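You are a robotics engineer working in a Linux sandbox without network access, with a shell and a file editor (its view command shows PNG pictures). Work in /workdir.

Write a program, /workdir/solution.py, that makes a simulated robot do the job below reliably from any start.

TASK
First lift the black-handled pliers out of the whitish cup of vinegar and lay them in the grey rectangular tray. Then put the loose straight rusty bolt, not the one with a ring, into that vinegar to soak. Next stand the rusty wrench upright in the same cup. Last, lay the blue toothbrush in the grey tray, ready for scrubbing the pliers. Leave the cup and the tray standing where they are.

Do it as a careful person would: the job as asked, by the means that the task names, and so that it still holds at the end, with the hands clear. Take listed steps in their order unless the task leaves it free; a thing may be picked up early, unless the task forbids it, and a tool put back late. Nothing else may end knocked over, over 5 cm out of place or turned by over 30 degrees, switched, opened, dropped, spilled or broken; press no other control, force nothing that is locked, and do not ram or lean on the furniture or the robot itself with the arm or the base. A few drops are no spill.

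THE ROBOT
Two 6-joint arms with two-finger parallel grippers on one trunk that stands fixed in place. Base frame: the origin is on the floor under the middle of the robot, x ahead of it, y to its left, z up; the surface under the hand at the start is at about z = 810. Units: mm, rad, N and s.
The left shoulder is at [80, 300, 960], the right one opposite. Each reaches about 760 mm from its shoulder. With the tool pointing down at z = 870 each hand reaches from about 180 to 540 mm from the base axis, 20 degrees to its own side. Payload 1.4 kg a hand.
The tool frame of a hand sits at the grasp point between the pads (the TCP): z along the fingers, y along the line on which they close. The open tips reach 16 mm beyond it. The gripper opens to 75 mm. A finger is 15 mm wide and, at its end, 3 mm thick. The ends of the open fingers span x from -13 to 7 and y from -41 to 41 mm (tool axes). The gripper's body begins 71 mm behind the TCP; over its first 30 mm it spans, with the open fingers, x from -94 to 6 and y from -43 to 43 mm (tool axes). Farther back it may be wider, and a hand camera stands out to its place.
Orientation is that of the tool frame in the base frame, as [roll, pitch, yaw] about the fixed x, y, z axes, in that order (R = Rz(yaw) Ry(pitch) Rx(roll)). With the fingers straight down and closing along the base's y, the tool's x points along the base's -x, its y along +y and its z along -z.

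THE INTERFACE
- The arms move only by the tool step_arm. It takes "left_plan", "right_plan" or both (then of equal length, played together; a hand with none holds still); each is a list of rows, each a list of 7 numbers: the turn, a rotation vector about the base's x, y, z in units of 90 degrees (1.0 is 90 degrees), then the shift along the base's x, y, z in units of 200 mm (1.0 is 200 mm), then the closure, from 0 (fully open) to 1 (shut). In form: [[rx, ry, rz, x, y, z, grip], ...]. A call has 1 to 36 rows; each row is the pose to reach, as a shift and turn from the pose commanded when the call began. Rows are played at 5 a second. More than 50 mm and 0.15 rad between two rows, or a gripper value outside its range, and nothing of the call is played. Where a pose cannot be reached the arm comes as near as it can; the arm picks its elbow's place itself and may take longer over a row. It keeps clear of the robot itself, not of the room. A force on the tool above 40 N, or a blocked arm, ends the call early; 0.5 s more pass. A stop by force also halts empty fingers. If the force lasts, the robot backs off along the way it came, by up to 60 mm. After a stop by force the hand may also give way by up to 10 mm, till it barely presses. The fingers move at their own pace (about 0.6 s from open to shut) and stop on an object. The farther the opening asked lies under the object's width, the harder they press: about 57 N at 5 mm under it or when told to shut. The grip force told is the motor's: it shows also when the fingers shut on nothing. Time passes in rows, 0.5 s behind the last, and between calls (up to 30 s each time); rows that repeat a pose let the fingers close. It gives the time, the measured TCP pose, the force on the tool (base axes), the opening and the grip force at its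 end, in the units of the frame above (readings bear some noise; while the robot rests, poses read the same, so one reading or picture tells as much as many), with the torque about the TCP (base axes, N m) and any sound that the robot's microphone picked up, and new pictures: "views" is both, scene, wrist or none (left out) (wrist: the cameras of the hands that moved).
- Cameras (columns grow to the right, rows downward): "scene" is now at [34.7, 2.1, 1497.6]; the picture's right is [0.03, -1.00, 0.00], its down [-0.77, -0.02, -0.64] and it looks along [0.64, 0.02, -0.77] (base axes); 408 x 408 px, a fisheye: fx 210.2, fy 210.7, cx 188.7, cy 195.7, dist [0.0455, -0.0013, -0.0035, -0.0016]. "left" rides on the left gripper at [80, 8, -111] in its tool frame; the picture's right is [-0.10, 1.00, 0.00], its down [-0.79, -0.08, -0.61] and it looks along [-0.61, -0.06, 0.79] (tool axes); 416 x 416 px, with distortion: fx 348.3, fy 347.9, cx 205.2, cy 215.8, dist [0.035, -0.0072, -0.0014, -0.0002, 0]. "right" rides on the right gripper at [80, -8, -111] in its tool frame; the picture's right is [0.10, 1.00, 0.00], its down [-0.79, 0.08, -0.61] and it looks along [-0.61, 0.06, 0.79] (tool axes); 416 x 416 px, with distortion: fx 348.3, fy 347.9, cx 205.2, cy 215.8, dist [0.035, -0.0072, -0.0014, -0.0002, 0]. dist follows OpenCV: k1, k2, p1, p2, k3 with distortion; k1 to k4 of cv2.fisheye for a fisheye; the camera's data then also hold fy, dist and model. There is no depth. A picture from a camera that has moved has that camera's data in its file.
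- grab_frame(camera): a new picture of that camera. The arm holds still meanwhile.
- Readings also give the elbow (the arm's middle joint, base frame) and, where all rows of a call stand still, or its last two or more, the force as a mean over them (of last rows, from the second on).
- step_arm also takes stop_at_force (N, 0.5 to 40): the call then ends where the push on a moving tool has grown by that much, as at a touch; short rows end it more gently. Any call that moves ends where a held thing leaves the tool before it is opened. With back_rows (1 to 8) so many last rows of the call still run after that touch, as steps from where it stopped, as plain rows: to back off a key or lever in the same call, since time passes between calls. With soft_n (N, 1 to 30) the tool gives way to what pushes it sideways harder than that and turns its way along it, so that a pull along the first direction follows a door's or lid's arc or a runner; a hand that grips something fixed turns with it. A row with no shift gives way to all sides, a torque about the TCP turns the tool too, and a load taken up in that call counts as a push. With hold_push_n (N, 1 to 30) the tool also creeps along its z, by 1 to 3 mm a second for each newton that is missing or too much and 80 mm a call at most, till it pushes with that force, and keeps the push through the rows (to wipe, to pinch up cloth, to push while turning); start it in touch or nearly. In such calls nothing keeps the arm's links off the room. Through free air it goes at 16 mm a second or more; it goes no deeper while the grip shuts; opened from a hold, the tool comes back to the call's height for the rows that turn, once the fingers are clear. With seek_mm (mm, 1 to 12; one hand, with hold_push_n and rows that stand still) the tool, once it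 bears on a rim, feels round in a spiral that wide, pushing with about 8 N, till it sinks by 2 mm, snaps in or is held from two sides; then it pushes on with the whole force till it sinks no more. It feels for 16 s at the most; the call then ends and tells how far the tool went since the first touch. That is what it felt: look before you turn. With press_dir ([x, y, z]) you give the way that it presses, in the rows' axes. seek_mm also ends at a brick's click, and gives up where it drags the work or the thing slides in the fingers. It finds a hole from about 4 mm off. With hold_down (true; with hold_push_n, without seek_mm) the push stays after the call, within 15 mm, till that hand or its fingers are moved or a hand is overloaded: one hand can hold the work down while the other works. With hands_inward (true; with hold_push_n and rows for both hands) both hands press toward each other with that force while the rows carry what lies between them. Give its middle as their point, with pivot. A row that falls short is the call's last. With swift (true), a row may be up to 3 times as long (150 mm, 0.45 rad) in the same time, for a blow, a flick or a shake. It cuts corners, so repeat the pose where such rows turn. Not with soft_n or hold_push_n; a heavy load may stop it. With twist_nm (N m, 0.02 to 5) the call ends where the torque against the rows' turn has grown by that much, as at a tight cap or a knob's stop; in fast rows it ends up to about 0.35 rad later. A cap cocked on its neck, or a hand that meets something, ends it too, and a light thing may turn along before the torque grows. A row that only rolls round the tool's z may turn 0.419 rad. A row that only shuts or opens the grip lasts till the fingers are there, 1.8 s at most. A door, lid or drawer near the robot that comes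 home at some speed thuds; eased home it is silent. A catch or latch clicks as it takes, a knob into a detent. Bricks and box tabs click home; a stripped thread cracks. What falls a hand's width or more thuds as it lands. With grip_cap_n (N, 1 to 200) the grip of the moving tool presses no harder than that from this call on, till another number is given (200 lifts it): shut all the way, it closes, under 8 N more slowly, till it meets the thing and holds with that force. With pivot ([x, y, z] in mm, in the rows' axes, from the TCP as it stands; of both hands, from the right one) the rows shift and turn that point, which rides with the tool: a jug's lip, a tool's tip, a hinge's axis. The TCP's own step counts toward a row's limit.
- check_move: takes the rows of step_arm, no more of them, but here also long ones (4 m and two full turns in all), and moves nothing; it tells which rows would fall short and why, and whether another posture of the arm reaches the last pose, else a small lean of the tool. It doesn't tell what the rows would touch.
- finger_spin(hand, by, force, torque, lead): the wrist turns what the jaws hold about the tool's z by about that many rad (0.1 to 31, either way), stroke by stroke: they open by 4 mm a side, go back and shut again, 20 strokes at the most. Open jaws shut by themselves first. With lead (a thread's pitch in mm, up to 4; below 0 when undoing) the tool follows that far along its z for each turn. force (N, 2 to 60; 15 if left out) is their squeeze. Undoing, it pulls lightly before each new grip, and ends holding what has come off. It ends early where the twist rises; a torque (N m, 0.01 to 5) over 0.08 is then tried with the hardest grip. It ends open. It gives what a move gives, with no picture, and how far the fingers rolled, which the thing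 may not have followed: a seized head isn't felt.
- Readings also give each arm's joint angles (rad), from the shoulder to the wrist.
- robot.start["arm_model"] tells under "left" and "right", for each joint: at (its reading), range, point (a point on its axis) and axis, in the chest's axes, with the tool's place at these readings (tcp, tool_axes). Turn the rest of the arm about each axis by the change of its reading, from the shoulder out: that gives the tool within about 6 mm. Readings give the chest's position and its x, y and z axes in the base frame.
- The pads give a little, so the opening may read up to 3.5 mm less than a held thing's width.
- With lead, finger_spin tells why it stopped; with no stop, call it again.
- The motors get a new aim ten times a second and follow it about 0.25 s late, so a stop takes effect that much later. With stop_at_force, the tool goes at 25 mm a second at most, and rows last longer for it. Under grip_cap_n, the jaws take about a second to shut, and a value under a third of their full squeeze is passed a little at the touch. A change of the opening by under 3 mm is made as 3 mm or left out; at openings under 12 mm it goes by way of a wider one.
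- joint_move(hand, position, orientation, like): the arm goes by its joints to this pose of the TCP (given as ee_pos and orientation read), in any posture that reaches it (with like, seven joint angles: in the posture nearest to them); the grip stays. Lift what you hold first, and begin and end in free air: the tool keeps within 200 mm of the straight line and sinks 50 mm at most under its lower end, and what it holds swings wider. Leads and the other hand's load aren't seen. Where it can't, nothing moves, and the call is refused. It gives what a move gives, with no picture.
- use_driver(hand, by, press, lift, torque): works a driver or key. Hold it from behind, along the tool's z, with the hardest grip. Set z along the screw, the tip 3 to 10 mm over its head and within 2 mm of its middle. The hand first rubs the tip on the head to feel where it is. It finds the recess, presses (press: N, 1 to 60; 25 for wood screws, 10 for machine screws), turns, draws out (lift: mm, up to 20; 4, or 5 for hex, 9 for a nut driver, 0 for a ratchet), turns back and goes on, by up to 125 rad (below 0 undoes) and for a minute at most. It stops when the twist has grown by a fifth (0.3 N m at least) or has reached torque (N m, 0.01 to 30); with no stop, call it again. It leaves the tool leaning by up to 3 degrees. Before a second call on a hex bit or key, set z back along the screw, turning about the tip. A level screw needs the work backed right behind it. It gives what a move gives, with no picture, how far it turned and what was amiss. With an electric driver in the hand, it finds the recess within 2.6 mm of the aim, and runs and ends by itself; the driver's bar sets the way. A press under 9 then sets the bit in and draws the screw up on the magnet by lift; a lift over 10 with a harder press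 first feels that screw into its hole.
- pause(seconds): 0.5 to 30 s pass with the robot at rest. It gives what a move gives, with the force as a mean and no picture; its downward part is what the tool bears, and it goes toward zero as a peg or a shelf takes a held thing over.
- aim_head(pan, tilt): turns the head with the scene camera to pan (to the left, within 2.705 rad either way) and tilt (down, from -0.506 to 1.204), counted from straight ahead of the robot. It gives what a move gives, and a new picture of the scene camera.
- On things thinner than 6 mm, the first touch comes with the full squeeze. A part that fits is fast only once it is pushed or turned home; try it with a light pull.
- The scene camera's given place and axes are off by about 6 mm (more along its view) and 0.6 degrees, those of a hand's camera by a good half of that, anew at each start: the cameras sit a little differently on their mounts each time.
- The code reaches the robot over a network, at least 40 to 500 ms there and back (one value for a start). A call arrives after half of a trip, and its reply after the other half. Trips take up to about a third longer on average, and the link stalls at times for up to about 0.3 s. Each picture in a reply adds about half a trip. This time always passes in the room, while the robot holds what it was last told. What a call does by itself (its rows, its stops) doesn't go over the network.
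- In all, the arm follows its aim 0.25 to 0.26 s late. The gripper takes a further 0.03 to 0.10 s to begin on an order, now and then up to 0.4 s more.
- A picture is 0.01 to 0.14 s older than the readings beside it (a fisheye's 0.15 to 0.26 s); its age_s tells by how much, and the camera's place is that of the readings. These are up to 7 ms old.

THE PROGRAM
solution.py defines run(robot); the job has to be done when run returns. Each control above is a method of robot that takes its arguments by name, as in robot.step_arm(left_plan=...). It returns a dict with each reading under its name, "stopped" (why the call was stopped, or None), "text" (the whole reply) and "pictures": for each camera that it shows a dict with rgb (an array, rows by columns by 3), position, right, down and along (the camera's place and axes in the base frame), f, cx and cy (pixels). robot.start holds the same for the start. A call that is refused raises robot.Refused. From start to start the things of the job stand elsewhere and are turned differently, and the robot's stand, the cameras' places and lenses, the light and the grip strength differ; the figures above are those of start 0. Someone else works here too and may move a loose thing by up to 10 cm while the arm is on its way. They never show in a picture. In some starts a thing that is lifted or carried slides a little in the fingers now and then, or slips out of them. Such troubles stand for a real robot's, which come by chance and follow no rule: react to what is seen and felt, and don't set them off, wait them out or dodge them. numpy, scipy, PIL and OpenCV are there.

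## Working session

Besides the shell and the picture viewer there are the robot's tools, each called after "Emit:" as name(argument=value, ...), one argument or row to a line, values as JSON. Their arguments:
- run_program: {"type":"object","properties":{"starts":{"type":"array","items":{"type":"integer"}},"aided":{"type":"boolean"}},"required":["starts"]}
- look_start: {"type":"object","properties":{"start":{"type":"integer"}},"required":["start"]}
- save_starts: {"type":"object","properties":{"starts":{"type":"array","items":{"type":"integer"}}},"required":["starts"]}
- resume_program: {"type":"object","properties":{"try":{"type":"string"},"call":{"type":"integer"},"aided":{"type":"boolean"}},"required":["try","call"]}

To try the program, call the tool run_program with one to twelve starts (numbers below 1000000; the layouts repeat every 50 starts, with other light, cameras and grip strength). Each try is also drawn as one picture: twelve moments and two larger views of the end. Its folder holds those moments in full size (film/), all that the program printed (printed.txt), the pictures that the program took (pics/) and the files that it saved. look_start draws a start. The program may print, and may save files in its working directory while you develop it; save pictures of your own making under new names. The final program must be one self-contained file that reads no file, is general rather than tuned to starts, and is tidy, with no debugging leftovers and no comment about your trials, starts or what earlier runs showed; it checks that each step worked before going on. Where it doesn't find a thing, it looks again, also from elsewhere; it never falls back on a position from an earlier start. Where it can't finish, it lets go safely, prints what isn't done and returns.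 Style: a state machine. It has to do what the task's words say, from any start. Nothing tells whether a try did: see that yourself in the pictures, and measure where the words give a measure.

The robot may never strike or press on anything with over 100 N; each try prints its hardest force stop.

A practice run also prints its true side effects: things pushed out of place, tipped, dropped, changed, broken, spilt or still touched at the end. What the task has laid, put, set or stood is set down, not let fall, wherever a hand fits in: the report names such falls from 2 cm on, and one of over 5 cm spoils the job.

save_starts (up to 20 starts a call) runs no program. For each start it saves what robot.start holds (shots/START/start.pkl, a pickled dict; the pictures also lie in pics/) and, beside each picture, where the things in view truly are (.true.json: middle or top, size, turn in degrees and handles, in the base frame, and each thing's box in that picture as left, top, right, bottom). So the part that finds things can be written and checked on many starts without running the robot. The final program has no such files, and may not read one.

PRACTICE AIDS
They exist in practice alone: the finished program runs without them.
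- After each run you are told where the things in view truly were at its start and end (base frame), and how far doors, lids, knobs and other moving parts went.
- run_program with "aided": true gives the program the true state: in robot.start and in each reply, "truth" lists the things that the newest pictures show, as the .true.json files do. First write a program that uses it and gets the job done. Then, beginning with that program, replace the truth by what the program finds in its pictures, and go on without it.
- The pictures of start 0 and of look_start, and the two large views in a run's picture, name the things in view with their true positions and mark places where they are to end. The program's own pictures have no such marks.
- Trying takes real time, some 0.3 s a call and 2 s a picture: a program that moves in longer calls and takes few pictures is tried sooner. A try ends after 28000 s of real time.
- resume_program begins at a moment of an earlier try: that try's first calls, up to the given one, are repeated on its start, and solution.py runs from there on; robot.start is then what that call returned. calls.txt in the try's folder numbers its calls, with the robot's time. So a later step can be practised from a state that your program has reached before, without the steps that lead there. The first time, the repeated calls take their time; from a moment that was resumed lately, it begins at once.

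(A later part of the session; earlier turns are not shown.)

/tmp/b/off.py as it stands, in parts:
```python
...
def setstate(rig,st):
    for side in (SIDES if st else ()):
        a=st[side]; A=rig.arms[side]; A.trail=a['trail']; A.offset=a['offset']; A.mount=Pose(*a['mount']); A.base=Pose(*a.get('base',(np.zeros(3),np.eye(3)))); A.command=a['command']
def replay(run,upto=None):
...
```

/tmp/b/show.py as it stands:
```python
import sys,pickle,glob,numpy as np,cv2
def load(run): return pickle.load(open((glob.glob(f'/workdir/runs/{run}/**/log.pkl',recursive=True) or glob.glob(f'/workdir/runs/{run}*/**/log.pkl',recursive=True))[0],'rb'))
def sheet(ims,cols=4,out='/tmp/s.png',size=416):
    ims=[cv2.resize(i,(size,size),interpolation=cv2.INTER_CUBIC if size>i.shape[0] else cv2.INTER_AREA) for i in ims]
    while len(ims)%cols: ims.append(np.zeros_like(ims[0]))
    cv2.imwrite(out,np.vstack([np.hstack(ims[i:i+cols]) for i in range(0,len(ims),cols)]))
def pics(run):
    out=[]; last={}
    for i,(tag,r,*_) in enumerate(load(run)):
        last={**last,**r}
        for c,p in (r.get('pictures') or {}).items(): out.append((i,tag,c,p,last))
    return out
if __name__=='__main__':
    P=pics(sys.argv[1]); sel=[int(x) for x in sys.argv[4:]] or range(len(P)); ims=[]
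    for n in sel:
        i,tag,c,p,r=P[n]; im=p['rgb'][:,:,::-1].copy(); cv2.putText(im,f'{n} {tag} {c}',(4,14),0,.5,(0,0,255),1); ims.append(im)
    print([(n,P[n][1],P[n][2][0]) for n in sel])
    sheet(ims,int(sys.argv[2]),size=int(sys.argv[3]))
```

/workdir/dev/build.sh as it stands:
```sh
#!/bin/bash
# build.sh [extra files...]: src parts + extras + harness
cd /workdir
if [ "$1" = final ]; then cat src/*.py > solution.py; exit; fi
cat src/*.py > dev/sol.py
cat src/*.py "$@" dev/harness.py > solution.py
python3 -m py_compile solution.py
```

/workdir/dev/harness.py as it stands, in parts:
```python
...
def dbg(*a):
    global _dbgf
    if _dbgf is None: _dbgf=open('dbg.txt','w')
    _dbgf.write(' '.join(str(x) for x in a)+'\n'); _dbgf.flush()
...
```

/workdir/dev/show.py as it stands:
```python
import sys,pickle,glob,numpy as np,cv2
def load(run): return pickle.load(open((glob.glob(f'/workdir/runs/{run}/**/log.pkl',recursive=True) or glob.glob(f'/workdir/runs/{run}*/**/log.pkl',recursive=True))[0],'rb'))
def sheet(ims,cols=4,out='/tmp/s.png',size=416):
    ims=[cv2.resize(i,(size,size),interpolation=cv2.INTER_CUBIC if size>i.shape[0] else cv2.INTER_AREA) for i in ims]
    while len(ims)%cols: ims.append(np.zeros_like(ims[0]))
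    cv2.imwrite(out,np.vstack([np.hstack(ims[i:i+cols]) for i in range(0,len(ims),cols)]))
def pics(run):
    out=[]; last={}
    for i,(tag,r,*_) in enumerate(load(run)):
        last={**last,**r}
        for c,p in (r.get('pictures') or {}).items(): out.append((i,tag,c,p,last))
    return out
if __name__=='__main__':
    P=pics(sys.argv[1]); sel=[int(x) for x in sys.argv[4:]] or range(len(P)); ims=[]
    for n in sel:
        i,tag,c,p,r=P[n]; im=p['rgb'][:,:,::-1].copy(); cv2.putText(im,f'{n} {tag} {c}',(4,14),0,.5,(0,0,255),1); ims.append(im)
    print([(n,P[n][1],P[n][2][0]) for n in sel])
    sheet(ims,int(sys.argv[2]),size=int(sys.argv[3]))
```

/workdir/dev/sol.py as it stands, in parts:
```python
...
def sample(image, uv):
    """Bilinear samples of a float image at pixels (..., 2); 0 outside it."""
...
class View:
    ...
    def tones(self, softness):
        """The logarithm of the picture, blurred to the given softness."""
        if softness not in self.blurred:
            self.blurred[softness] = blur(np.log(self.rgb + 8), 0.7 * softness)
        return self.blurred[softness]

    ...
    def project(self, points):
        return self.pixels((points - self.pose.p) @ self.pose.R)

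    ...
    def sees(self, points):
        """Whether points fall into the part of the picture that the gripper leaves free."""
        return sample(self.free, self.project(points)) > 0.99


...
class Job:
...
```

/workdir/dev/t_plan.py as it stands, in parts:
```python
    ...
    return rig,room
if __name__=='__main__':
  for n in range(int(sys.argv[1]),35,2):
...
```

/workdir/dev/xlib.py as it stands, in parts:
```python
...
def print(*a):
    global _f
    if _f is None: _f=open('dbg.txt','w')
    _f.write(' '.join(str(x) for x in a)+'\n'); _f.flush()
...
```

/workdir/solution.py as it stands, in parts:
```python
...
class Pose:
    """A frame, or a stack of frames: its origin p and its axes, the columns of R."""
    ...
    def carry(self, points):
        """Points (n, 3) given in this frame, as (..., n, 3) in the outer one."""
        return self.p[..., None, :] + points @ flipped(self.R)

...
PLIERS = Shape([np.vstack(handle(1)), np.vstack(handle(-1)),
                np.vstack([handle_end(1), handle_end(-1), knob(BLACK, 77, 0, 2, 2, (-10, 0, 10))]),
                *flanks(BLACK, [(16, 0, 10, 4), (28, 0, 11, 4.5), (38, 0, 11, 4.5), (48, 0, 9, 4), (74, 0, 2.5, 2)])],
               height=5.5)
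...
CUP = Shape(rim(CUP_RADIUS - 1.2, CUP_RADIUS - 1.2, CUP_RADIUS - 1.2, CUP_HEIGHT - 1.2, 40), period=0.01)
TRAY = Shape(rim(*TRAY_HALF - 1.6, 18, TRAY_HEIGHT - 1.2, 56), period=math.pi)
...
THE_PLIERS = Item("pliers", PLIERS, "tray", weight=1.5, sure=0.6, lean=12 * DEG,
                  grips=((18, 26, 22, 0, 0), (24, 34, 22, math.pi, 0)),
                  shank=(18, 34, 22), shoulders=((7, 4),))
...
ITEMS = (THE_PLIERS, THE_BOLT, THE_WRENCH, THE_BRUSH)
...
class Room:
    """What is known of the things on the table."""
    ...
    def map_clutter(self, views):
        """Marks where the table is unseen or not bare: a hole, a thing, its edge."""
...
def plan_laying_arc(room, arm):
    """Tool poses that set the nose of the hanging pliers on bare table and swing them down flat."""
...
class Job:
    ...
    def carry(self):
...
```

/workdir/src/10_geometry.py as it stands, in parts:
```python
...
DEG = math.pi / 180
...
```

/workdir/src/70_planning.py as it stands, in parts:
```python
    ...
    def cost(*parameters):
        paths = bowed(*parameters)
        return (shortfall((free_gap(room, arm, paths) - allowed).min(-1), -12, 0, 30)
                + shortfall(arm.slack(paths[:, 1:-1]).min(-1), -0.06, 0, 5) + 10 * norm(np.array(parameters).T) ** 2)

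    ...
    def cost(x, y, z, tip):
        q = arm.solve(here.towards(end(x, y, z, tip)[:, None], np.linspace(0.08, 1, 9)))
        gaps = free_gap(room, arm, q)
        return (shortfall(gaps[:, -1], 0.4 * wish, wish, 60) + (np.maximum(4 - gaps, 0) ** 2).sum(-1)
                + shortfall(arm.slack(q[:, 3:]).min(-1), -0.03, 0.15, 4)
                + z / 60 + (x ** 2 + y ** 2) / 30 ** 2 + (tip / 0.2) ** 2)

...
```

View /workdir/runs/040_start44929/film.png

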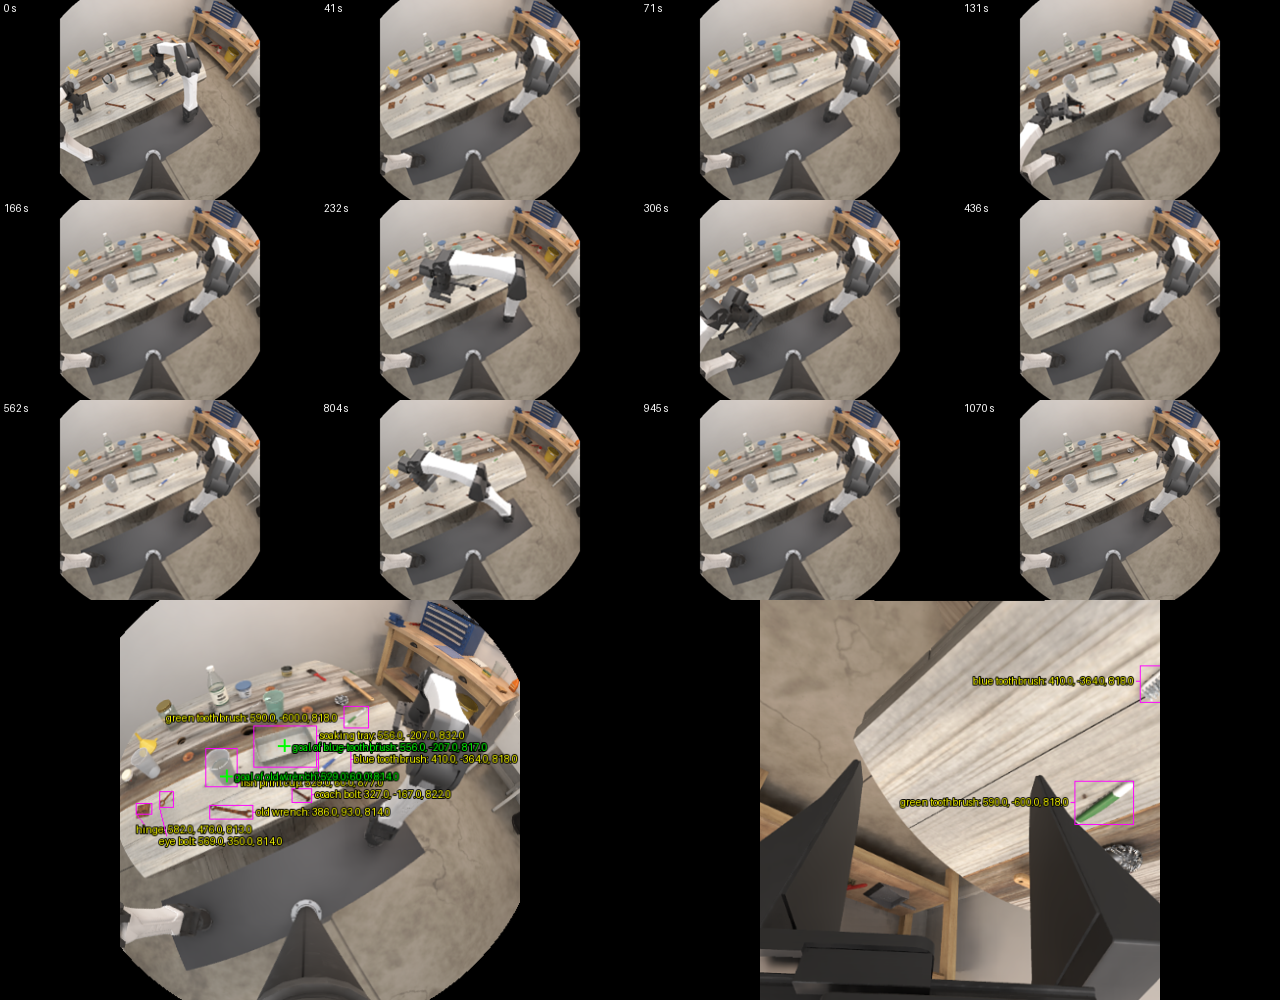

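```bash
cd /workdir; grep -n "TABLE_LOW\|TABLE_HIGH\|^TABLE\|^FOOT" src/*.py | cut -c1-170; python3 - <<'E'
import cv2,numpy as np,json
P='runs/040_start44929/pics/'
for n in ('054_left','074_left','081_left','083_left'):
    j=json.load(open(P+n+'.json')); print(n,np.round(j['position']),np.round(j['along'],2))
f=cv2.imread('runs/040_start44929/film/03_131s.png'); print(f.shape)
h=f.shape[0]; f=cv2.resize(f[int(.25*h):int(.85*h),int(.15*f.shape[1]):int(.15*f.shape[1])+int(.6*h)],(416,416),interpolation=cv2.INTER_CUBIC)
cv2.imwrite('/tmp/s.png',np.hstack([f]+[cv2.imread(P+n+'.png') for n in('074_left','081_left')]))
E
sed -n 1,60p dev/off.py
```

```text
src/10_geometry.py:19:TABLE = 810.0
src/10_geometry.py:20:TABLE_LOW, TABLE_HIGH = np.array([280.0, -600.0]), np.array([850.0, 560.0])   # the part within reach
src/10_geometry.py:153:FOOT = {"left": vec(60, 300, 960), "right": vec(60, -300, 960)}
src/55_vision.py:98:def find_lying(shape, views, low=TABLE_LOW, high=TABLE_HIGH):
src/60_room.py:71:        self.clutter = blur((dark | (self.chart.points[..., 0] < TABLE_LOW[0] + 20)).astype(np.float32), 4)
src/80_job.py:170:    def spot(self, item, views, low=TABLE_LOW, high=TABLE_HIGH):
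054_left [415.  20. 948.] [0.87 0.3  0.38]
074_left [ 156.  227. 1105.] [ 0.3  -0.69 -0.65]
081_left [ 159.  228. 1109.] [ 0.28 -0.68 -0.68]
083_left [ 136.  338. 1046.] [ 0.34 -0.86 -0.38]
(400, 640, 3)
# offline helpers: rebuild rig + views from a log
import sys,os,time,pickle,glob; sys.path.insert(0,'/workdir/dev')
import sol; from sol import *
from show import load,sheet
np.set_printoptions(precision=1,suppress=True,linewidth=170)
class Fake:
    Refused=RuntimeError
    def __init__(s,start): s.start=start
    def grab_frame(s,camera): return s.next
def setstate(rig,st):
    for side in (SIDES if st else ()):
        a=st[side]; A=rig.arms[side]; A.trail=a['trail']; A.offset=a['offset']; A.mount=Pose(*a['mount']); A.base=Pose(*a.get('base',(np.zeros(3),np.eye(3)))); A.command=a['command']
def replay(run,upto=None):
    L=load(run); fk=Fake(L[0][1]); rig=Rig(fk); views=[]; truth={}
    for n,(tag,r,k,st) in enumerate(L[:upto]):
        setstate(rig,st)
        for x in r.get('truth') or []: truth[x['name']]=x
        if 'left_ee_pos' in r: rig.reply=r
        elif r.get('pictures') and k['camera']!='scene':
            fk.next=r; v=rig.arms[k['camera']].look(); v.tag=tag; v.truth=dict(truth); v.n=n; v.opening={s:rig.arms[s].opening for s in SIDES}; v.tools={s:rig.arms[s].pose for s in SIDES}; views.append(v)
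    for v in views: v.pose=rig.arms[v.name].camera_pose(v.motors,v.trail)
    return rig,views,truth
def u8(v): return np.clip(v.rgb[:,:,::-1],0,255).astype(np.uint8).copy()

RUNS=['011_start%d'%i for i in (1,3,4,5,9,13,17,20,23,27,31,33)]
def calibrated(run):
    rig,V,T=replay(run); f=f'/tmp/fit_{run}.pkl'
    if not os.path.exists(f):
        m=calibrate_arms(rig,[v for v in V if v.tag=='sweep']); print(run,'mis %.2f'%m,[(a.offset/DEG).round(1) for a in rig.arms.values()])
        pickle.dump({s:(a.offset,a.mount.p,a.mount.R,a.base.p,a.base.R) for s,a in rig.arms.items()},open(f,'wb'))
    for s,(o,p,R,bp,bR) in pickle.load(open(f,'rb')).items(): rig.arms[s].offset=o; rig.arms[s].mount=Pose(p,R); rig.arms[s].base=Pose(bp,bR)
    for v in V:
        v.pose=rig.arms[v.name].camera_pose(v.motors,v.trail)
        mask_hand(v,v.pose@rig.arms[v.name].mount.inverse(),v.opening[v.name])
    return rig,V,T
def tpose(t,z=TABLE): return lying(t['centre'][0],t['centre'][1],t['yaw']*DEG,z)
def crop(v,centre,mm=90,size=200,marks=()):
    c=v.project(np.asarray(centre,float)); s=size/2/(mm*v.focal[0]/norm(v.pose.p-centre))
    M=np.array([[s,0,size/2-s*c[0]],[0,s,size/2-s*c[1]]]); im=cv2.warpAffine(u8(v),M,(size,size),flags=cv2.INTER_CUBIC)
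    for k,P in enumerate(marks):
        for p in (v.project(P).reshape(-1,2)-c)*s+size/2: cv2.circle(im,(int(p[0]*4),int(p[1]*4)),2,[(0,0,255),(0,255,0),(255,0,255),(0,255,255)][k%4],-1,shift=2)
    return im
```

View /tmp/s.png

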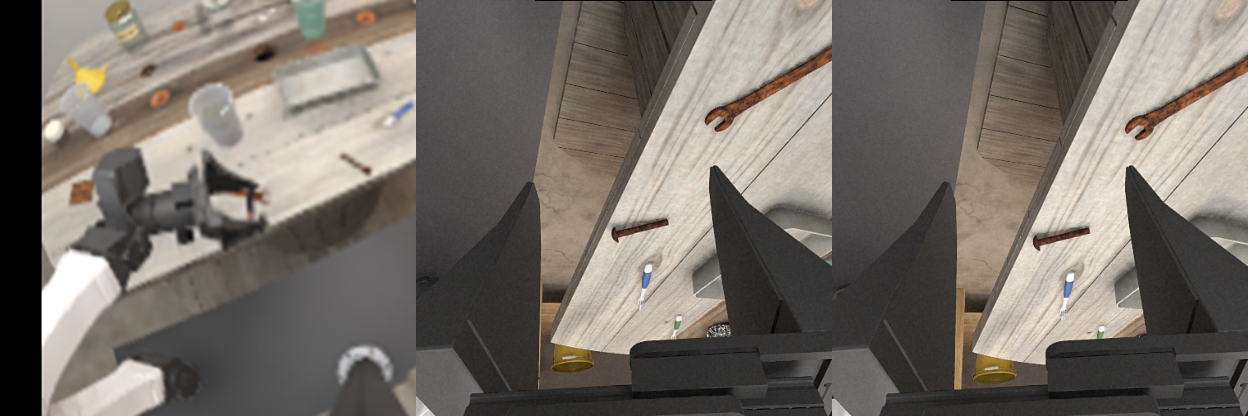

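```bash
cd /workdir; cat > dev/x_stoplay.py <<'E'

# ---- dev: stop after laying the pliers
_lay=Job.lay
def _lay2(self):
    _lay(self); dbg('laid at',self.expected.p,self.expected.yaw/DEG); return None
Job.lay=_lay2
E
dev/build.sh dev/x_stoplay.py; sed -n '/^def minimise/,/^$/p' src/10_geometry.py; grep -n -A28 "^def minimise" src/*.py | cut -d- -f3- | tail -24
```

```text
def minimise(cost, bounds, size=160, rounds=10):
    """Evolves random parameters within bounds. Returns the least cost and its parameters."""
    low, high = np.array(bounds, float).T
    trials = RANDOM.uniform(low, high, (4 * size, len(low)))
    costs = cost(*trials.T)
    for _ in range(rounds):
        best = np.argsort(costs)[:size // 8]
        a, b, c = trials[RANDOM.choice(best, (3, size))]
        new = np.clip(a + 0.6 * (b - c) + RANDOM.normal(0, 0.015, a.shape) * (high - low), low, high)
        trials, costs = np.vstack([trials[best], new]), np.r_[costs[best], cost(*new.T)]
    return costs.min(), trials[costs.argmin()]

    for _ in range(rounds):
        best = np.argsort(costs)[:size // 8]
        a, b, c = trials[RANDOM.choice(best, (3, size))]
        new = np.clip(a + 0.6 * (b - c) + RANDOM.normal(0, 0.015, a.shape) * (high - low), low, high)
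        trials, costs = np.vstack([trials[best], new]), np.r_[costs[best], cost(*new.T)]
    return costs.min(), trials[costs.argmin()]


@dataclass
class Pose:
    """A frame, or a stack of frames: its origin p and its axes, the columns of R."""
    p: np.ndarray
    R: np.ndarray

    def __post_init__(self):
        shape = np.broadcast_shapes(np.shape(self.p)[:-1], self.R.shape[:-2])
        self.p = np.broadcast_to(np.asarray(self.p, float), shape + (3,))
        self.R = np.broadcast_to(self.R, shape + (3, 3))

    def __matmul__(self, other):
        return Pose(self.p + apply(self.R, other.p), self.R @ other.R)

    def __getitem__(self, index):
        return Pose(self.p[index], self.R[index])
```

Emit:
run_program(
  starts=[44929],
  aided=true,
)

```text
start 44929: the program ran to its end; ended at 421 s after 165 calls; force stops 0; side effects: none; picture: runs/041_start44929/film.png
truly, at the start (base frame, mm): long-nose pliers middle [540.0, 54.0, 889.0], turned -155.0 degrees; soaking tray middle [556.0, -207.0, 832.0], turned 84.0 degrees; coach bolt middle [327.0, -167.0, 822.0], turned 26.0 degrees; fish print cup middle [529.0, 60.0, 877.0], turned -90.0 degrees; old wrench middle [386.0, 93.0, 814.0], turned -126.0 degrees; blue toothbrush middle [410.0, -364.0, 818.0], turned -74.0 degrees; eye bolt middle [569.0, 350.0, 814.0], turned -60.0 degrees; pliers handle middle [531.0, 78.0, 893.0], turned to -0.0 degrees (shut 0.0, open 42.0); hinge middle [582.0, 476.0, 813.0], turned -15.0 degrees; dry leaf scrap middle [727.0, 175.0, 811.0], turned -90.0 degrees; rinse cup middle [759.0, -250.0, 877.0], turned -60.0 degrees; plain cup middle [749.0, 400.0, 877.0], turned -90.0 degrees
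truly, at the end (base frame, mm): long-nose pliers middle [582.0, -231.0, 819.0], turned -91.0 degrees; soaking tray middle [556.0, -207.0, 832.0], turned 84.0 degrees; fish print cup middle [529.0, 61.0, 877.0], turned -90.0 degrees; old wrench middle [540.0, 58.0, 890.0], turned 163.0 degrees; blue toothbrush middle [531.0, -211.0, 822.0], turned 93.0 degrees; green toothbrush middle [590.0, -600.0, 818.0], turned -70.0 degrees; hinge middle [582.0, 476.0, 813.0], turned -15.0 degrees; eye bolt middle [569.0, 350.0, 814.0], turned -60.0 degrees
truly, parts that move: pliers handle turns from 0 (shut) to 42 (open) degrees: -0 at the start, -0 to -0 on the way, -0 at the end; dial turns from 0 (shut) to 355 (open) degrees: 0 at the start, 0 to 0 on the way, 0 at the end
Trouble in LAY: the left arm cannot go straight there.
Done: the pliers into the tray.
Done: the bolt into the cup.
Done: the wrench into the cup.
Done: the toothbrush into the tray.
```

```bash
cd /workdir; cp dev/final_v3.py solution.py; cat runs/041_start44929/dbg.txt | cut -c1-150
```

```text
SWEEP pliers call 1 pic 0 t=0
   mismatch 0.77
   cpu 10
SURVEY pliers call 39 pic 16 t=71
   #0 lying CUP 0.63 [525.3  53.3 810. ] yaw -5 next [0.29, 0.25]
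   #1 handles HANDLES 0.84 [532.4  59.  885.7] yaw -165 
   #2 lying TRAY 0.65 [ 551.3 -211.8  810. ] yaw 83 next [0.32, 0.28]
   #3 handles HANDLES 0.81 [534.4  58.5 885.5] yaw -162 
   #4 lying BOLT 0.99 [ 324.5 -169.2  818.4] yaw 25 next [0.7, 0.61]
   #5 lying WRENCH 0.96 [385.   88.3 814. ] yaw -126 next [0.42, 0.41]
   #6 lying BRUSH 0.77 [ 405.5 -369.8  816. ] yaw -75 next [0.77, 0.39]
   cpu 14
CHOOSE pliers call 39 pic 16 t=71
DRAW pliers call 39 pic 16 t=71
   #7 again CUP 0.57 [528.5  57.1 810. ] yaw -15 moved [3.2 3.8 0. ] -10.0
   #8 lying CUP 0.60 [528.5  57.1 810. ] yaw -6 next [0.24, 0.18]
   #9 shifted CUP 0.57 [528.5  57.1 810. ] yaw -6 
   #10 handles HANDLES 0.90 [531.8  55.1 889.1] yaw -155 
   settle [-0.6 -0.2 -0.7] -> [-0.6 -0.2 -0.7] 0
   settle [-1.3  0.6  0.3] -> [-1.3  0.6  0.3] 0
   closed to 63.2
LAY pliers call 47 pic 18 t=118
   settle [1.1 1.1 1.2] -> [1.1 1.1 1.2] 0
   settle [-0.4  0.  -1.9] -> [-0.4  0.  -1.9] 0
   TROUBLE the left arm cannot go straight there
RECOVER pliers call 53 pic 18 t=142
SEEK pliers call 55 pic 18 t=144
   #11 lying PLIERS 0.88 [377.5 -28.7 815.5] yaw 170 next [0.39, 0.38]
CHOOSE pliers call 59 pic 19 t=158
PICK pliers call 59 pic 19 t=158
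   grasp 1 IntoTray ('right', 1, array([27.5,  0.5, -0.7,  0. ]))
   #12 again PLIERS 0.70 [379.1 -30.1 815.5] yaw 169 moved [ 1.7 -1.4  0. ] -0.8
   settle [-1.3 -0.6 -0.3] -> [ 1.1 -0.8 -0.2] 2
   closed to 20.1
CARRY pliers call 68 pic 20 t=175
   settle [ 1.5 -1.4  4.2] -> [ 0.  -2.2 -0.8] 2
INSPECT pliers call 71 pic 20 t=184
   #13 held PLIERS 0.79 [ 565.2 -240.1  893.6] yaw -91 slid [ 1.8 -0.1  0.8] pitch -3 chg 5
   #14 again TRAY 0.80 [ 553.7 -214.7  810. ] yaw 84 moved [ 2.5 -3.   0. ] 0.5
   #15 lying TRAY 0.75 [ 553.7 -214.8  810. ] yaw 84 next [0.37, 0.33]
   #16 shifted TRAY 0.80 [ 553.7 -214.8  810. ] yaw 84 
LOWER pliers call 73 pic 21 t=192
   settle [-1.2 -1.6  2.9] -> [-1.5 -1.5  1.6] 2
RELEASE pliers call 77 pic 21 t=198
SEEK pliers call 80 pic 21 t=204
   #17 lying PLIERS 0.81 [ 567.8 -237.4  815.5] yaw -94 next [0.43, 0.43]
   #18 again TRAY 0.86 [ 554.9 -212.8  810. ] yaw 83 moved [3.3 1.4 0. ] -0.7
   #19 lying TRAY 0.77 [ 554.9 -212.8  810. ] yaw 83 next [0.36, 0.35]
   #20 shifted TRAY 0.86 [ 554.9 -212.8  810. ] yaw 83 
CHOOSE pliers call 85 pic 22 t=218
CHOOSE bolt call 85 pic 22 t=218
PICK bolt call 85 pic 22 t=218
   grasp 1 IntoCup ('right', 0, array([ 23.7, -11.3,  -1. ,   0. ]))
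   #21 again BOLT 0.90 [ 323.1 -170.5  818.4] yaw 26 moved [-1.4 -1.3  0. ] 0.2
   settle [-1.2  0.   0.4] -> [-1.2  0.   0.4] 0
   closed to 8.5
CARRY bolt call 92 pic 23 t=234
   settle [-0.8 -1.7 -3.1] -> [ 0.7 -0.3 -2.1] 1
INSPECT bolt call 94 pic 23 t=241
   #22 held BOLT 0.88 [ 533.8   56.5 1006. ] yaw 39 slid [-0.3 -1.8 -4.5] pitch 1 chg 5
   #23 again CUP 0.93 [524.7  51.5 810. ] yaw -24 moved [-4.4 -3.7  0. ] -18.0
   #24 lying CUP 0.95 [525.1  51.4 810. ] yaw 16 next [0.36, 0.28]
   #25 shifted CUP 0.93 [525.1  51.4 810. ] yaw 16 
CARRY bolt call 96 pic 24 t=246
   settle [ 1.2 -0.6 -4.5] -> [ 0.  -0.1  0.2] 1
INSPECT bolt call 98 pic 24 t=249
   #26 held BOLT 0.87 [ 530.5   53.8 1005.7] yaw 40 slid [ 0.  -0.   0.2] pitch 0 chg 0
   #27 again CUP 0.93 [524.8  51.7 810. ] yaw 1 moved [0.3 0.1 0. ] 6.8
   #28 lying CUP 0.94 [524.6  51.7 810. ] yaw 4 next [0.34, 0.29]
   #29 shifted CUP 0.92 [524.6  51.7 810. ] yaw 4 
LOWER bolt call 99 pic 25 t=249
   settle [0.4 0.2 3.2] -> [ 0.5  0.3 -0.1] 1
RELEASE bolt call 102 pic 25 t=254
SEEK bolt call 105 pic 25 t=260
   #30 incup BOLT 0.66 [536.8  62.4 848.3] yaw 52 tilt 29
CHOOSE bolt call 112 pic 27 t=285
CHOOSE wrench call 112 pic 27 t=285
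PICK wrench call 112 pic 27 t=285
   grasp 1 IntoCup ('left', 1, array([-52.5,  -6.9,   1.5,   0. ]))
   #31 again WRENCH 0.85 [386.8  86.8 814. ] yaw -127 moved [ 1.8 -1.5  0. ] -0.8
   settle [0.2 0.9 0.6] -> [0.2 0.9 0.6] 0
   closed to 12.9
CARRY wrench call 120 pic 28 t=305
   settle [ 0.5  0.6 -1.5] -> [ 0.5  0.6 -1.5] 0
INSPECT wrench call 121 pic 28 t=314
   #32 held WRENCH 0.66 [ 497.1   71.  1046.7] yaw -35 slid [ 0.   0.1 -1. ] pitch -1 chg 2
   #33 again CUP 0.80 [524.2  55.4 810. ] yaw -13 moved [-0.6  3.6  0. ] -7.1
   #34 lying CUP 0.82 [524.2  55.5 810. ] yaw -3 next [0.33, 0.19]
   #35 shifted CUP 0.80 [524.2  55.5 810. ] yaw -3 
LOWER wrench call 123 pic 29 t=318
   settle [ 1.1 -1.1 13.7] -> [-0.2  0.4 -3.1] 2
RELEASE wrench call 128 pic 29 t=326
SEEK wrench call 131 pic 29 t=335
   #36 incup WRENCH 0.77 [531.6  52.2 884.2] yaw -12 tilt 25
CHOOSE wrench call 138 pic 31 t=356
CHOOSE toothbrush call 138 pic 31 t=356
PICK toothbrush call 138 pic 31 t=356
   grasp 1 IntoTray ('right', 0, array([-21.7,   3.9,  -0.9,   0. ]))
   #37 again BRUSH 0.76 [ 406.9 -370.1  816. ] yaw -75 moved [ 1.4 -0.3  0. ] 0.0
   settle [-1.5 -0.5 -1.3] -> [-1.1 -0.4 -0.1] 3
   closed to 12.9
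CARRY toothbrush call 148 pic 32 t=373
   settle [-0.1  0.   0.9] -> [-0.1  0.   0.9] 0
INSPECT toothbrush call 150 pic 32 t=384
   #38 held BRUSH 0.70 [ 527.7 -224.7  892.9] yaw 92 slid [ 8.  -0.1  1.2] pitch -1 chg 8
   #39 again TRAY 0.51 [ 553.2 -213.6  810. ] yaw 82 moved [ 0.5 -1.1  0. ] -0.8
   #40 lying TRAY 0.38 [ 549.9 -214.1  810. ] yaw 82 next [0.3, 0.29]
   #41 shifted TRAY 0.35 [ 549.9 -214.1  810. ] yaw 82 
CARRY toothbrush call 152 pic 33 t=390
   settle [ 0.5 -0.8 -2.6] -> [ 0.5 -0.8 -2.6] 0
INSPECT toothbrush call 153 pic 33 t=392
   #42 held BRUSH 0.72 [ 529.6 -221.2  890.3] yaw 94 slid [ 2.1 -1.2  1. ] pitch 0 chg 4
   #43 again TRAY 0.23 [ 549.9 -214.2  810. ] yaw 80 moved [-2.8 -0.8  0. ] -2.7
   #44 lying TRAY 0.53 [ 553.  -213.9  810. ] yaw 83 next [0.32, 0.3]
   #45 shifted TRAY 0.51 [ 553.  -213.9  810. ] yaw 83 
LOWER toothbrush call 154 pic 34 t=392
   settle [-0.2 -0.4  2.5] -> [-0.2 -0.4  2.1] 1
RELEASE toothbrush call 157 pic 34 t=397
SEEK toothbrush call 160 pic 34 t=403
   #46 lying BRUSH 0.77 [ 527.8 -208.1  816. ] yaw 94 next [0.77, 0.34]
   #47 again TRAY 0.83 [ 552.  -209.4  810. ] yaw 83 moved [-0.8  4.4  0. ] 0.2
   #48 lying TRAY 0.85 [ 552.  -209.5  810. ] yaw 83 next [0.44, 0.38]
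   #49 shifted TRAY 0.83 [ 552.  -209.5  810. ] yaw 83 
CHOOSE toothbrush call 165 pic 35 t=415
FINISH  call 165 pic 35 t=415
```

```bash
cd /workdir; cmp solution.py dev/final_v3.py && echo final-in-place; cd dev; cat > t_arc.py <<'E'
from off import *
def state(run):
    L=load(run); n=next(i for i,l in enumerate(L) if l[0]=='lay')
    rig,V,T=replay(run,upto=n); st=L[n-1][3]; setstate(rig,L[n][3]); st=L[n][3]
    room=Room(); room.map_clutter(V[:16]); r=st['room']; room.cup=Pose(*r['cup']); room.tray=Pose(*r['tray']); room.other_cups=[Pose(*c) for c in r['others']]
    room.places={i:Pose(*r['places'][i.name]) for i in ITEMS if i.name in r['places']}
    arm=next(a for s,a in rig.arms.items() if st[s]['held']); arm.held=THE_PLIERS; arm.hold=Pose(*st[arm.side]['hold'])
    return rig,room,arm,V
def picture(room,poses):
    im=cv2.cvtColor((255*(1-room.clutter)).clip(0,255).astype(np.uint8),cv2.COLOR_GRAY2BGR); im=cv2.resize(im,None,fx=3,fy=3)
    def dots(P,c):
        for p in P: cv2.circle(im,(int((p[1]-room.chart.low[1])/4*3),int((p[0]-room.chart.low[0])/4*3)),1,c,-1)
    dots(room.cup.carry(CUP.points),(255,0,0)); dots(room.tray.carry(TRAY.points),(255,0,0))
    for i,p in room.places.items(): dots(p.carry(i.shape.points),(0,160,0))
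    for p in poses: dots(p.carry(PLIERS.points),(0,0,255))
    return im[::-1,::-1]
if __name__=='__main__':
    rig,room,arm,V=state(sys.argv[1]); got=[]; _m=sol.minimise
    def m(*a,**k):
        r=_m(*a,**k); got.append(r); return r
    sol.minimise=m; poses=[]; t=time.time()
    for k in range(int(sys.argv[2])):
        try: poses.append(plan_laying_arc(room,arm)[-1]@arm.hold)
        except Trouble: pass
    print('s each',(time.time()-t)/len(got))
    for c,h in sorted(got,key=lambda g:g[0])[::max(1,len(got)//14)]+[max(got,key=lambda g:g[0])]: print(round(c,1),h/[1,1,DEG])
    print('min x',np.sort([p.carry(PLIERS.points)[:,0].min() for p in poses])[:10])
    cv2.imwrite('/tmp/s.png',picture(room,poses))
E
OMP_NUM_THREADS=1 python3 t_arc.py 041_start44929 40
```

```text
final-in-place
s each 0.5509927630424499
7.8 [406.2  42.8  82.6]
7.8 [407.5  43.1  82.6]
17.3 [311.3 -21.4 170.1]
17.3 [312.6 -19.9 169.7]
17.3 [311.8 -22.7 170.6]
17.3 [312.6 -19.2 169.7]
17.4 [313.2 -17.8 169.3]
17.4 [312.7 -19.7 169.5]
17.4 [312.2 -21.3 170.7]
17.5 [313.6 -16.9 169.4]
17.5 [311.2 -20.9 169.6]
17.7 [309.4 -19.5 169.5]
17.9 [313.5 -14.  167.5]
17.9 [307.4 -29.9 172.7]
18.5 [306.9 -21.5 169.5]
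20.0 [310.6  -5.8 163.1]
41.9 [253.7  87.4  82.6]
41.9 [253.5  86.7  82.6]
42.0 [253.7  86.   82.6]
42.0 [253.3  85.1  82.6]
42.0 [253.1  85.3  82.6]
min x [207.3 207.6 207.8 207.8 207.9 207.9 208.2 208.7 304.5 305.2]
```

View /tmp/s.png

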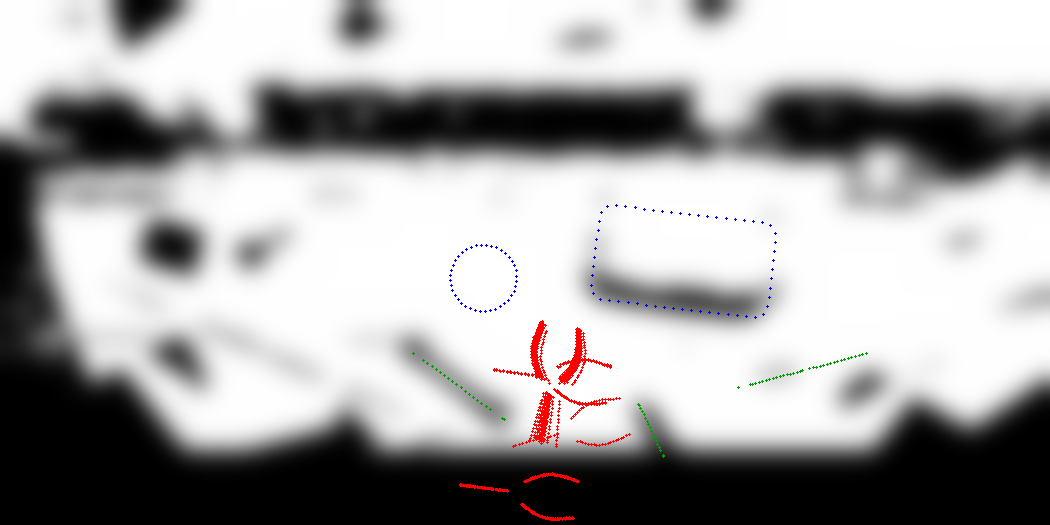

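```bash
cd /workdir/dev; cat > t_front.py <<'E'
from off import *
import os
runs=[r for r in sorted(os.listdir('../runs')) if r[:3] in('021','022','023','025','028','032','041') and os.path.exists(f'../runs/{r}/log.pkl')]
for run in runs[::2]:
    rig,V,T=replay(run,upto=42); xs=np.arange(220,330,2.); out=[]
    for y0 in(-350,-120,120,350):
        P=np.stack(np.broadcast_arrays(xs[:,None],np.arange(y0-60,y0+60,6.)[None],810.),-1); t=[]
        for v in V[:16]:
            s=v.sees(P); t.append(np.ma.masked_array(sample(v.tones(1.0),v.project(P)).mean(-1),~s))
        g=np.ma.median(np.ma.diff(np.ma.stack(t),axis=1).transpose(1,0,2).reshape(len(xs)-1,-1),axis=1).filled(0)
        out.append('%d(%.2f)'%(xs[g.argmax()]+1,g.max()))
    print(run,*out)
E
OMP_NUM_THREADS=1 python3 t_front.py
cat > /tmp/land.py <<'E'
import sys; sys.path.insert(0,'/workdir/dev')
from t_arc import *
rig,room,arm,V=state('041_start44929'); C=[]
def m(cost,b,**k): C.append(cost); return 0,np.array([400,0,3.])
sol.minimise=m; plan_laying_arc(room,arm); cost=C[0]
X,Y=np.meshgrid(np.arange(290,520,12.),np.arange(-420,430,20.))
for yaw in range(0,360,20):
    c=cost(X.ravel(),Y.ravel(),np.full(X.size,yaw*DEG)); i=c.argmin(); print(yaw,'feasible',(c<1000).sum(),'good',(c<30).sum(),'best %.1f'%c[i],X.ravel()[i],Y.ravel()[i])
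E
OMP_NUM_THREADS=1 python3 /tmp/land.py
```

```text
021_start28 317(0.26) 327(0.11) 327(0.02) 317(0.08)
021_start30 277(0.37) 279(0.47) 279(0.45) 279(0.45)
021_start32 279(0.37) 277(0.38) 277(0.47) 277(0.41)
022_start28 327(0.19) 327(0.27) 327(0.17) 321(0.07)
022_start50 277(0.56) 273(0.40) 271(0.43) 269(0.40)
022_start55 283(0.45) 283(0.50) 281(0.43) 281(0.35)
023_start22 267(0.42) 267(0.45) 267(0.43) 267(0.39)
023_start24 327(0.59) 327(0.45) 327(0.16) 319(0.03)
023_start26 299(0.43) 299(0.36) 297(0.45) 295(0.39)
025_start59 321(0.35) 323(0.48) 325(0.32) 285(0.10)
025_start76 299(0.45) 299(0.50) 299(0.46) 297(0.32)
025_start78 317(0.21) 327(0.15) 327(0.01) 317(0.05)
028_start104 277(0.48) 277(0.45) 275(0.45) 275(0.36)
028_start115 277(0.50) 277(0.45) 277(0.50) 277(0.41)
028_start127 265(0.43) 265(0.34) 267(0.38) 299(0.08)
032_start141 261(0.42) 263(0.43) 265(0.34) 269(0.49)
032_start183 271(0.73) 271(0.48) 273(0.42) 273(0.33)
032_start91 263(0.48) 263(0.47) 265(0.38) 269(0.63)
041_start44929 277(0.47) 279(0.53) 281(0.38) 283(0.33)
0 feasible 0 good 0 best 5747.1 290.0 160.0
20 feasible 0 good 0 best 5363.0 290.0 160.0
40 feasible 0 good 0 best 2099.7 290.0 -120.0
60 feasible 14 good 0 best 45.2 290.0 0.0
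80 feasible 20 good 6 best 7.6 410.0 40.0
100 feasible 8 good 1 best 22.0 398.0 60.0
120 feasible 89 good 0 best 38.0 290.0 20.0
140 feasible 115 good 1 best 24.2 302.0 0.0
160 feasible 135 good 0 best 31.0 290.0 -20.0
180 feasible 148 good 1 best 29.5 290.0 -60.0
200 feasible 167 good 1 best 22.1 302.0 -100.0
220 feasible 197 good 0 best 72.1 314.0 140.0
240 feasible 195 good 0 best 126.2 374.0 200.0
260 feasible 103 good 0 best 246.1 362.0 320.0
280 feasible 0 good 0 best 1408.2 290.0 420.0
300 feasible 0 good 0 best 4541.9 290.0 420.0
320 feasible 0 good 0 best 5500.5 290.0 420.0
340 feasible 0 good 0 best 5969.6 290.0 420.0
```

```bash
cd /workdir/dev; cat > t_front2.py <<'E'
from off import *
import os
runs=[r for r in sorted(os.listdir('../runs')) if int(r[:3])>=17 and os.path.exists(f'../runs/{r}/log.pkl') and r[:3] not in('035','036','039','027')]
maps={}
for run in runs:
    try: rig,V,T=replay(run,upto=44)
    except Exception as e: continue
    if len(V)<16: continue
    ch=Room().chart; tones=[]
    for view in V[:16]:
        seen=view.sees(ch.points); tone=sample(view.tones(2.0),view.project(ch.points)).mean(-1)
        tones.append(np.ma.masked_array(tone-np.percentile(tone[seen],75) if seen.any() else tone,~seen))
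    maps[run]=np.ma.median(np.ma.stack(tones),axis=0).filled(-1)
pickle.dump(maps,open('/tmp/maps.pkl','wb'))
E
OMP_NUM_THREADS=1 timeout 560 python3 t_front2.py; cat > t_front3.py <<'E'
from off import *
maps=pickle.load(open('/tmp/maps.pkl','rb')); ch=Room().chart; xs=ch.points[:,0,0]; mid=np.abs(ch.points[0,:,1])<300; R=[]
for run,m in maps.items():
    bare=(m[:,mid]>-0.4).mean(1); i=np.argmax(bare>0.5); R.append((xs[i],run,bare[:max(i-3,1)].max(),bare[i+3:i+25].min(),np.median(m[max(i-12,0):i-2,mid]),m))
R.sort(key=lambda r:r[0]); print(len(R),[int(r[0]) for r in R]); print('worst bare before',sorted(round(r[2],2) for r in R)[-5:],'least after',sorted(round(r[3],2) for r in R)[:5],'tone before',sorted(round(r[4],2) for r in R)[-5:])
ims=[]
for r in R[:2]+[max(R,key=lambda r:r[2]),max(R,key=lambda r:r[4])]+R[len(R)//2::4][-4:]+R[-4:]:
    im=cv2.cvtColor((np.clip(r[5][:110]+1.3,0,1.5)*170).astype(np.uint8),cv2.COLOR_GRAY2BGR); im[int((r[0]-200)/4),::3]=(0,0,255); im=np.ascontiguousarray(im[::-1,::-1]); cv2.putText(im,r[1],(2,12),0,.4,(0,0,255)); ims.append(im)
cv2.imwrite('/tmp/s.png',np.vstack([np.hstack(ims[i:i+3]) for i in range(0,12,3)]))
E
python3 t_front3.py
```

```text
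65 [200, 200, 212, 264, 264, 264, 268, 268, 268, 268, 268, 268, 268, 268, 268, 268, 268, 268, 268, 272, 272, 272, 276, 276, 276, 276, 276, 276, 276, 276, 276, 276, 276, 276, 280, 280, 280, 280, 280, 280, 280, 280, 284, 284, 284, 284, 284, 284, 288, 288, 300, 300, 300, 300, 300, 324, 324, 324, 328, 328, 328, 328, 332, 332, 332]
worst bare before [np.float64(0.42), np.float64(0.43), np.float64(0.44), np.float64(0.53), np.float64(0.55)] least after [np.float64(0.01), np.float64(0.01), np.float64(0.01), np.float64(0.54), np.float64(0.66)] tone before [np.float32(-0.43), np.float32(-0.43), np.float32(-0.43), np.float32(-0.14), np.float32(-0.14)]
```

View /tmp/s.png

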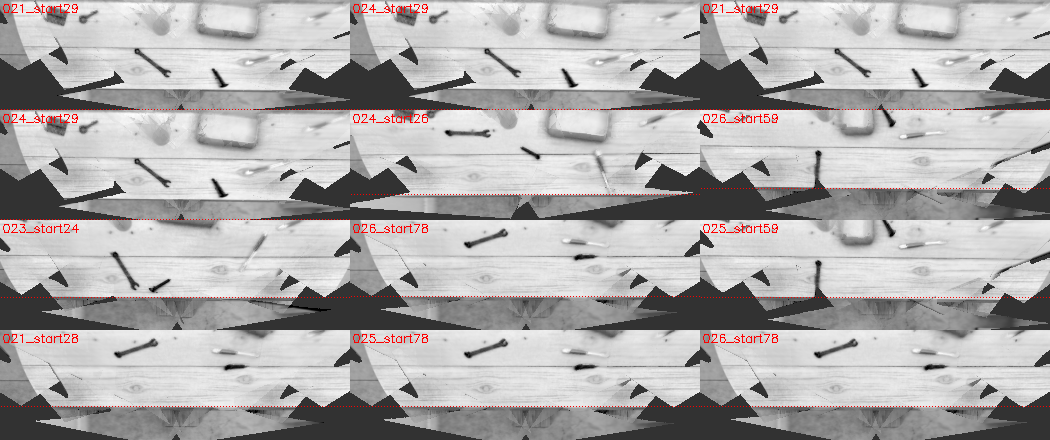

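```bash
cd /workdir/dev; cat > t_front4.py <<'E'
from off import *
maps=pickle.load(open('/tmp/maps.pkl','rb')); ch=Room().chart; xs=ch.points[:,0,0]; mid=np.abs(ch.points[0,:,1])<300; R=[]
np.set_printoptions(precision=2,linewidth=200)
for run,m in maps.items():
    M=np.ma.masked_equal(m[:60,mid],-1)
    step=np.ma.median(np.ma.minimum(M[3:],0.0)-M[:-3],axis=1).filled(0)
    near=np.ma.median(M,axis=1).filled(-1)
    k=5; box=np.array([np.ma.median(M[i:i+k].mean(0)-M[i-k:i].mean(0)) if i>=k else 0 for i in range(55)],float); box=np.nan_to_num(box)
    i=box.argmax(); rest=np.where(np.abs(np.arange(55)-i)>6,box,0)
    R.append((int(run.split('start')[1])%50,xs[i],box[i],rest.max(),xs[rest.argmax()],run,near))
R.sort(key=lambda r:r[:2]); print([(r[0],int(r[1])) for r in R])
for r in sorted(R,key=lambda r:r[2]-r[3])[:6]: print(r[5],r[1],'%.2f rival %.2f'%r[2:4],r[4])
for r in sorted(R,key=lambda r:r[2]-r[3])[:3:2]: print(r[6][:36])
E
python3 t_front4.py 2>&1 | grep -v -i warn
```

```text
[(0, 272), (1, 288), (1, 288), (2, 268), (2, 272), (4, 276), (5, 284), (8, 328), (9, 324), (9, 324), (11, 284), (11, 284), (12, 272), (13, 288), (14, 276), (15, 280), (15, 280), (15, 280), (16, 276), (16, 276), (18, 284), (19, 280), (20, 276), (21, 276), (22, 268), (22, 268), (22, 268), (23, 276), (23, 276), (24, 332), (24, 332), (25, 276), (25, 276), (26, 300), (26, 300), (26, 300), (26, 300), (26, 300), (27, 268), (27, 268), (27, 268), (27, 272), (27, 272), (27, 272), (28, 332), (28, 332), (28, 332), (28, 332), (29, 284), (29, 284), (29, 284), (30, 280), (30, 280), (30, 280), (31, 276), (32, 280), (33, 276), (33, 276), (33, 276), (34, 284), (41, 264), (41, 264), (41, 268), (41, 268), (42, 324)]
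026_start27 272.0 0.45 rival 0.03 356.0
020_start27 272.0 0.46 rival 0.03 356.0
023_start27 268.0 0.46 rival 0.03 356.0
032_start41 264.0 0.48 rival 0.04 304.0
024_start27 272.0 0.47 rival 0.03 356.0
017_start12 272.0 0.48 rival 0.04 356.0
[-0.44 -0.45 -0.44 -0.44 -0.44 -0.45 -0.45 -0.46 -0.46 -0.46 -0.46 -0.45 -0.45 -0.46 -0.47 -0.5  -0.59 -0.18  0.01  0.02  0.02 -0.   -0.07 -0.03 -0.   -0.02 -0.   -0.04 -0.05 -0.01 -0.01 -0.01 -0.01
 -0.02 -0.07 -0.06]
[-0.44 -0.44 -0.43 -0.44 -0.44 -0.44 -0.45 -0.46 -0.46 -0.46 -0.47 -0.46 -0.46 -0.46 -0.48 -0.51 -0.59 -0.18  0.01  0.02  0.01 -0.   -0.07 -0.03 -0.   -0.02 -0.   -0.04 -0.05 -0.   -0.   -0.01 -0.01
 -0.02 -0.07 -0.06]
```

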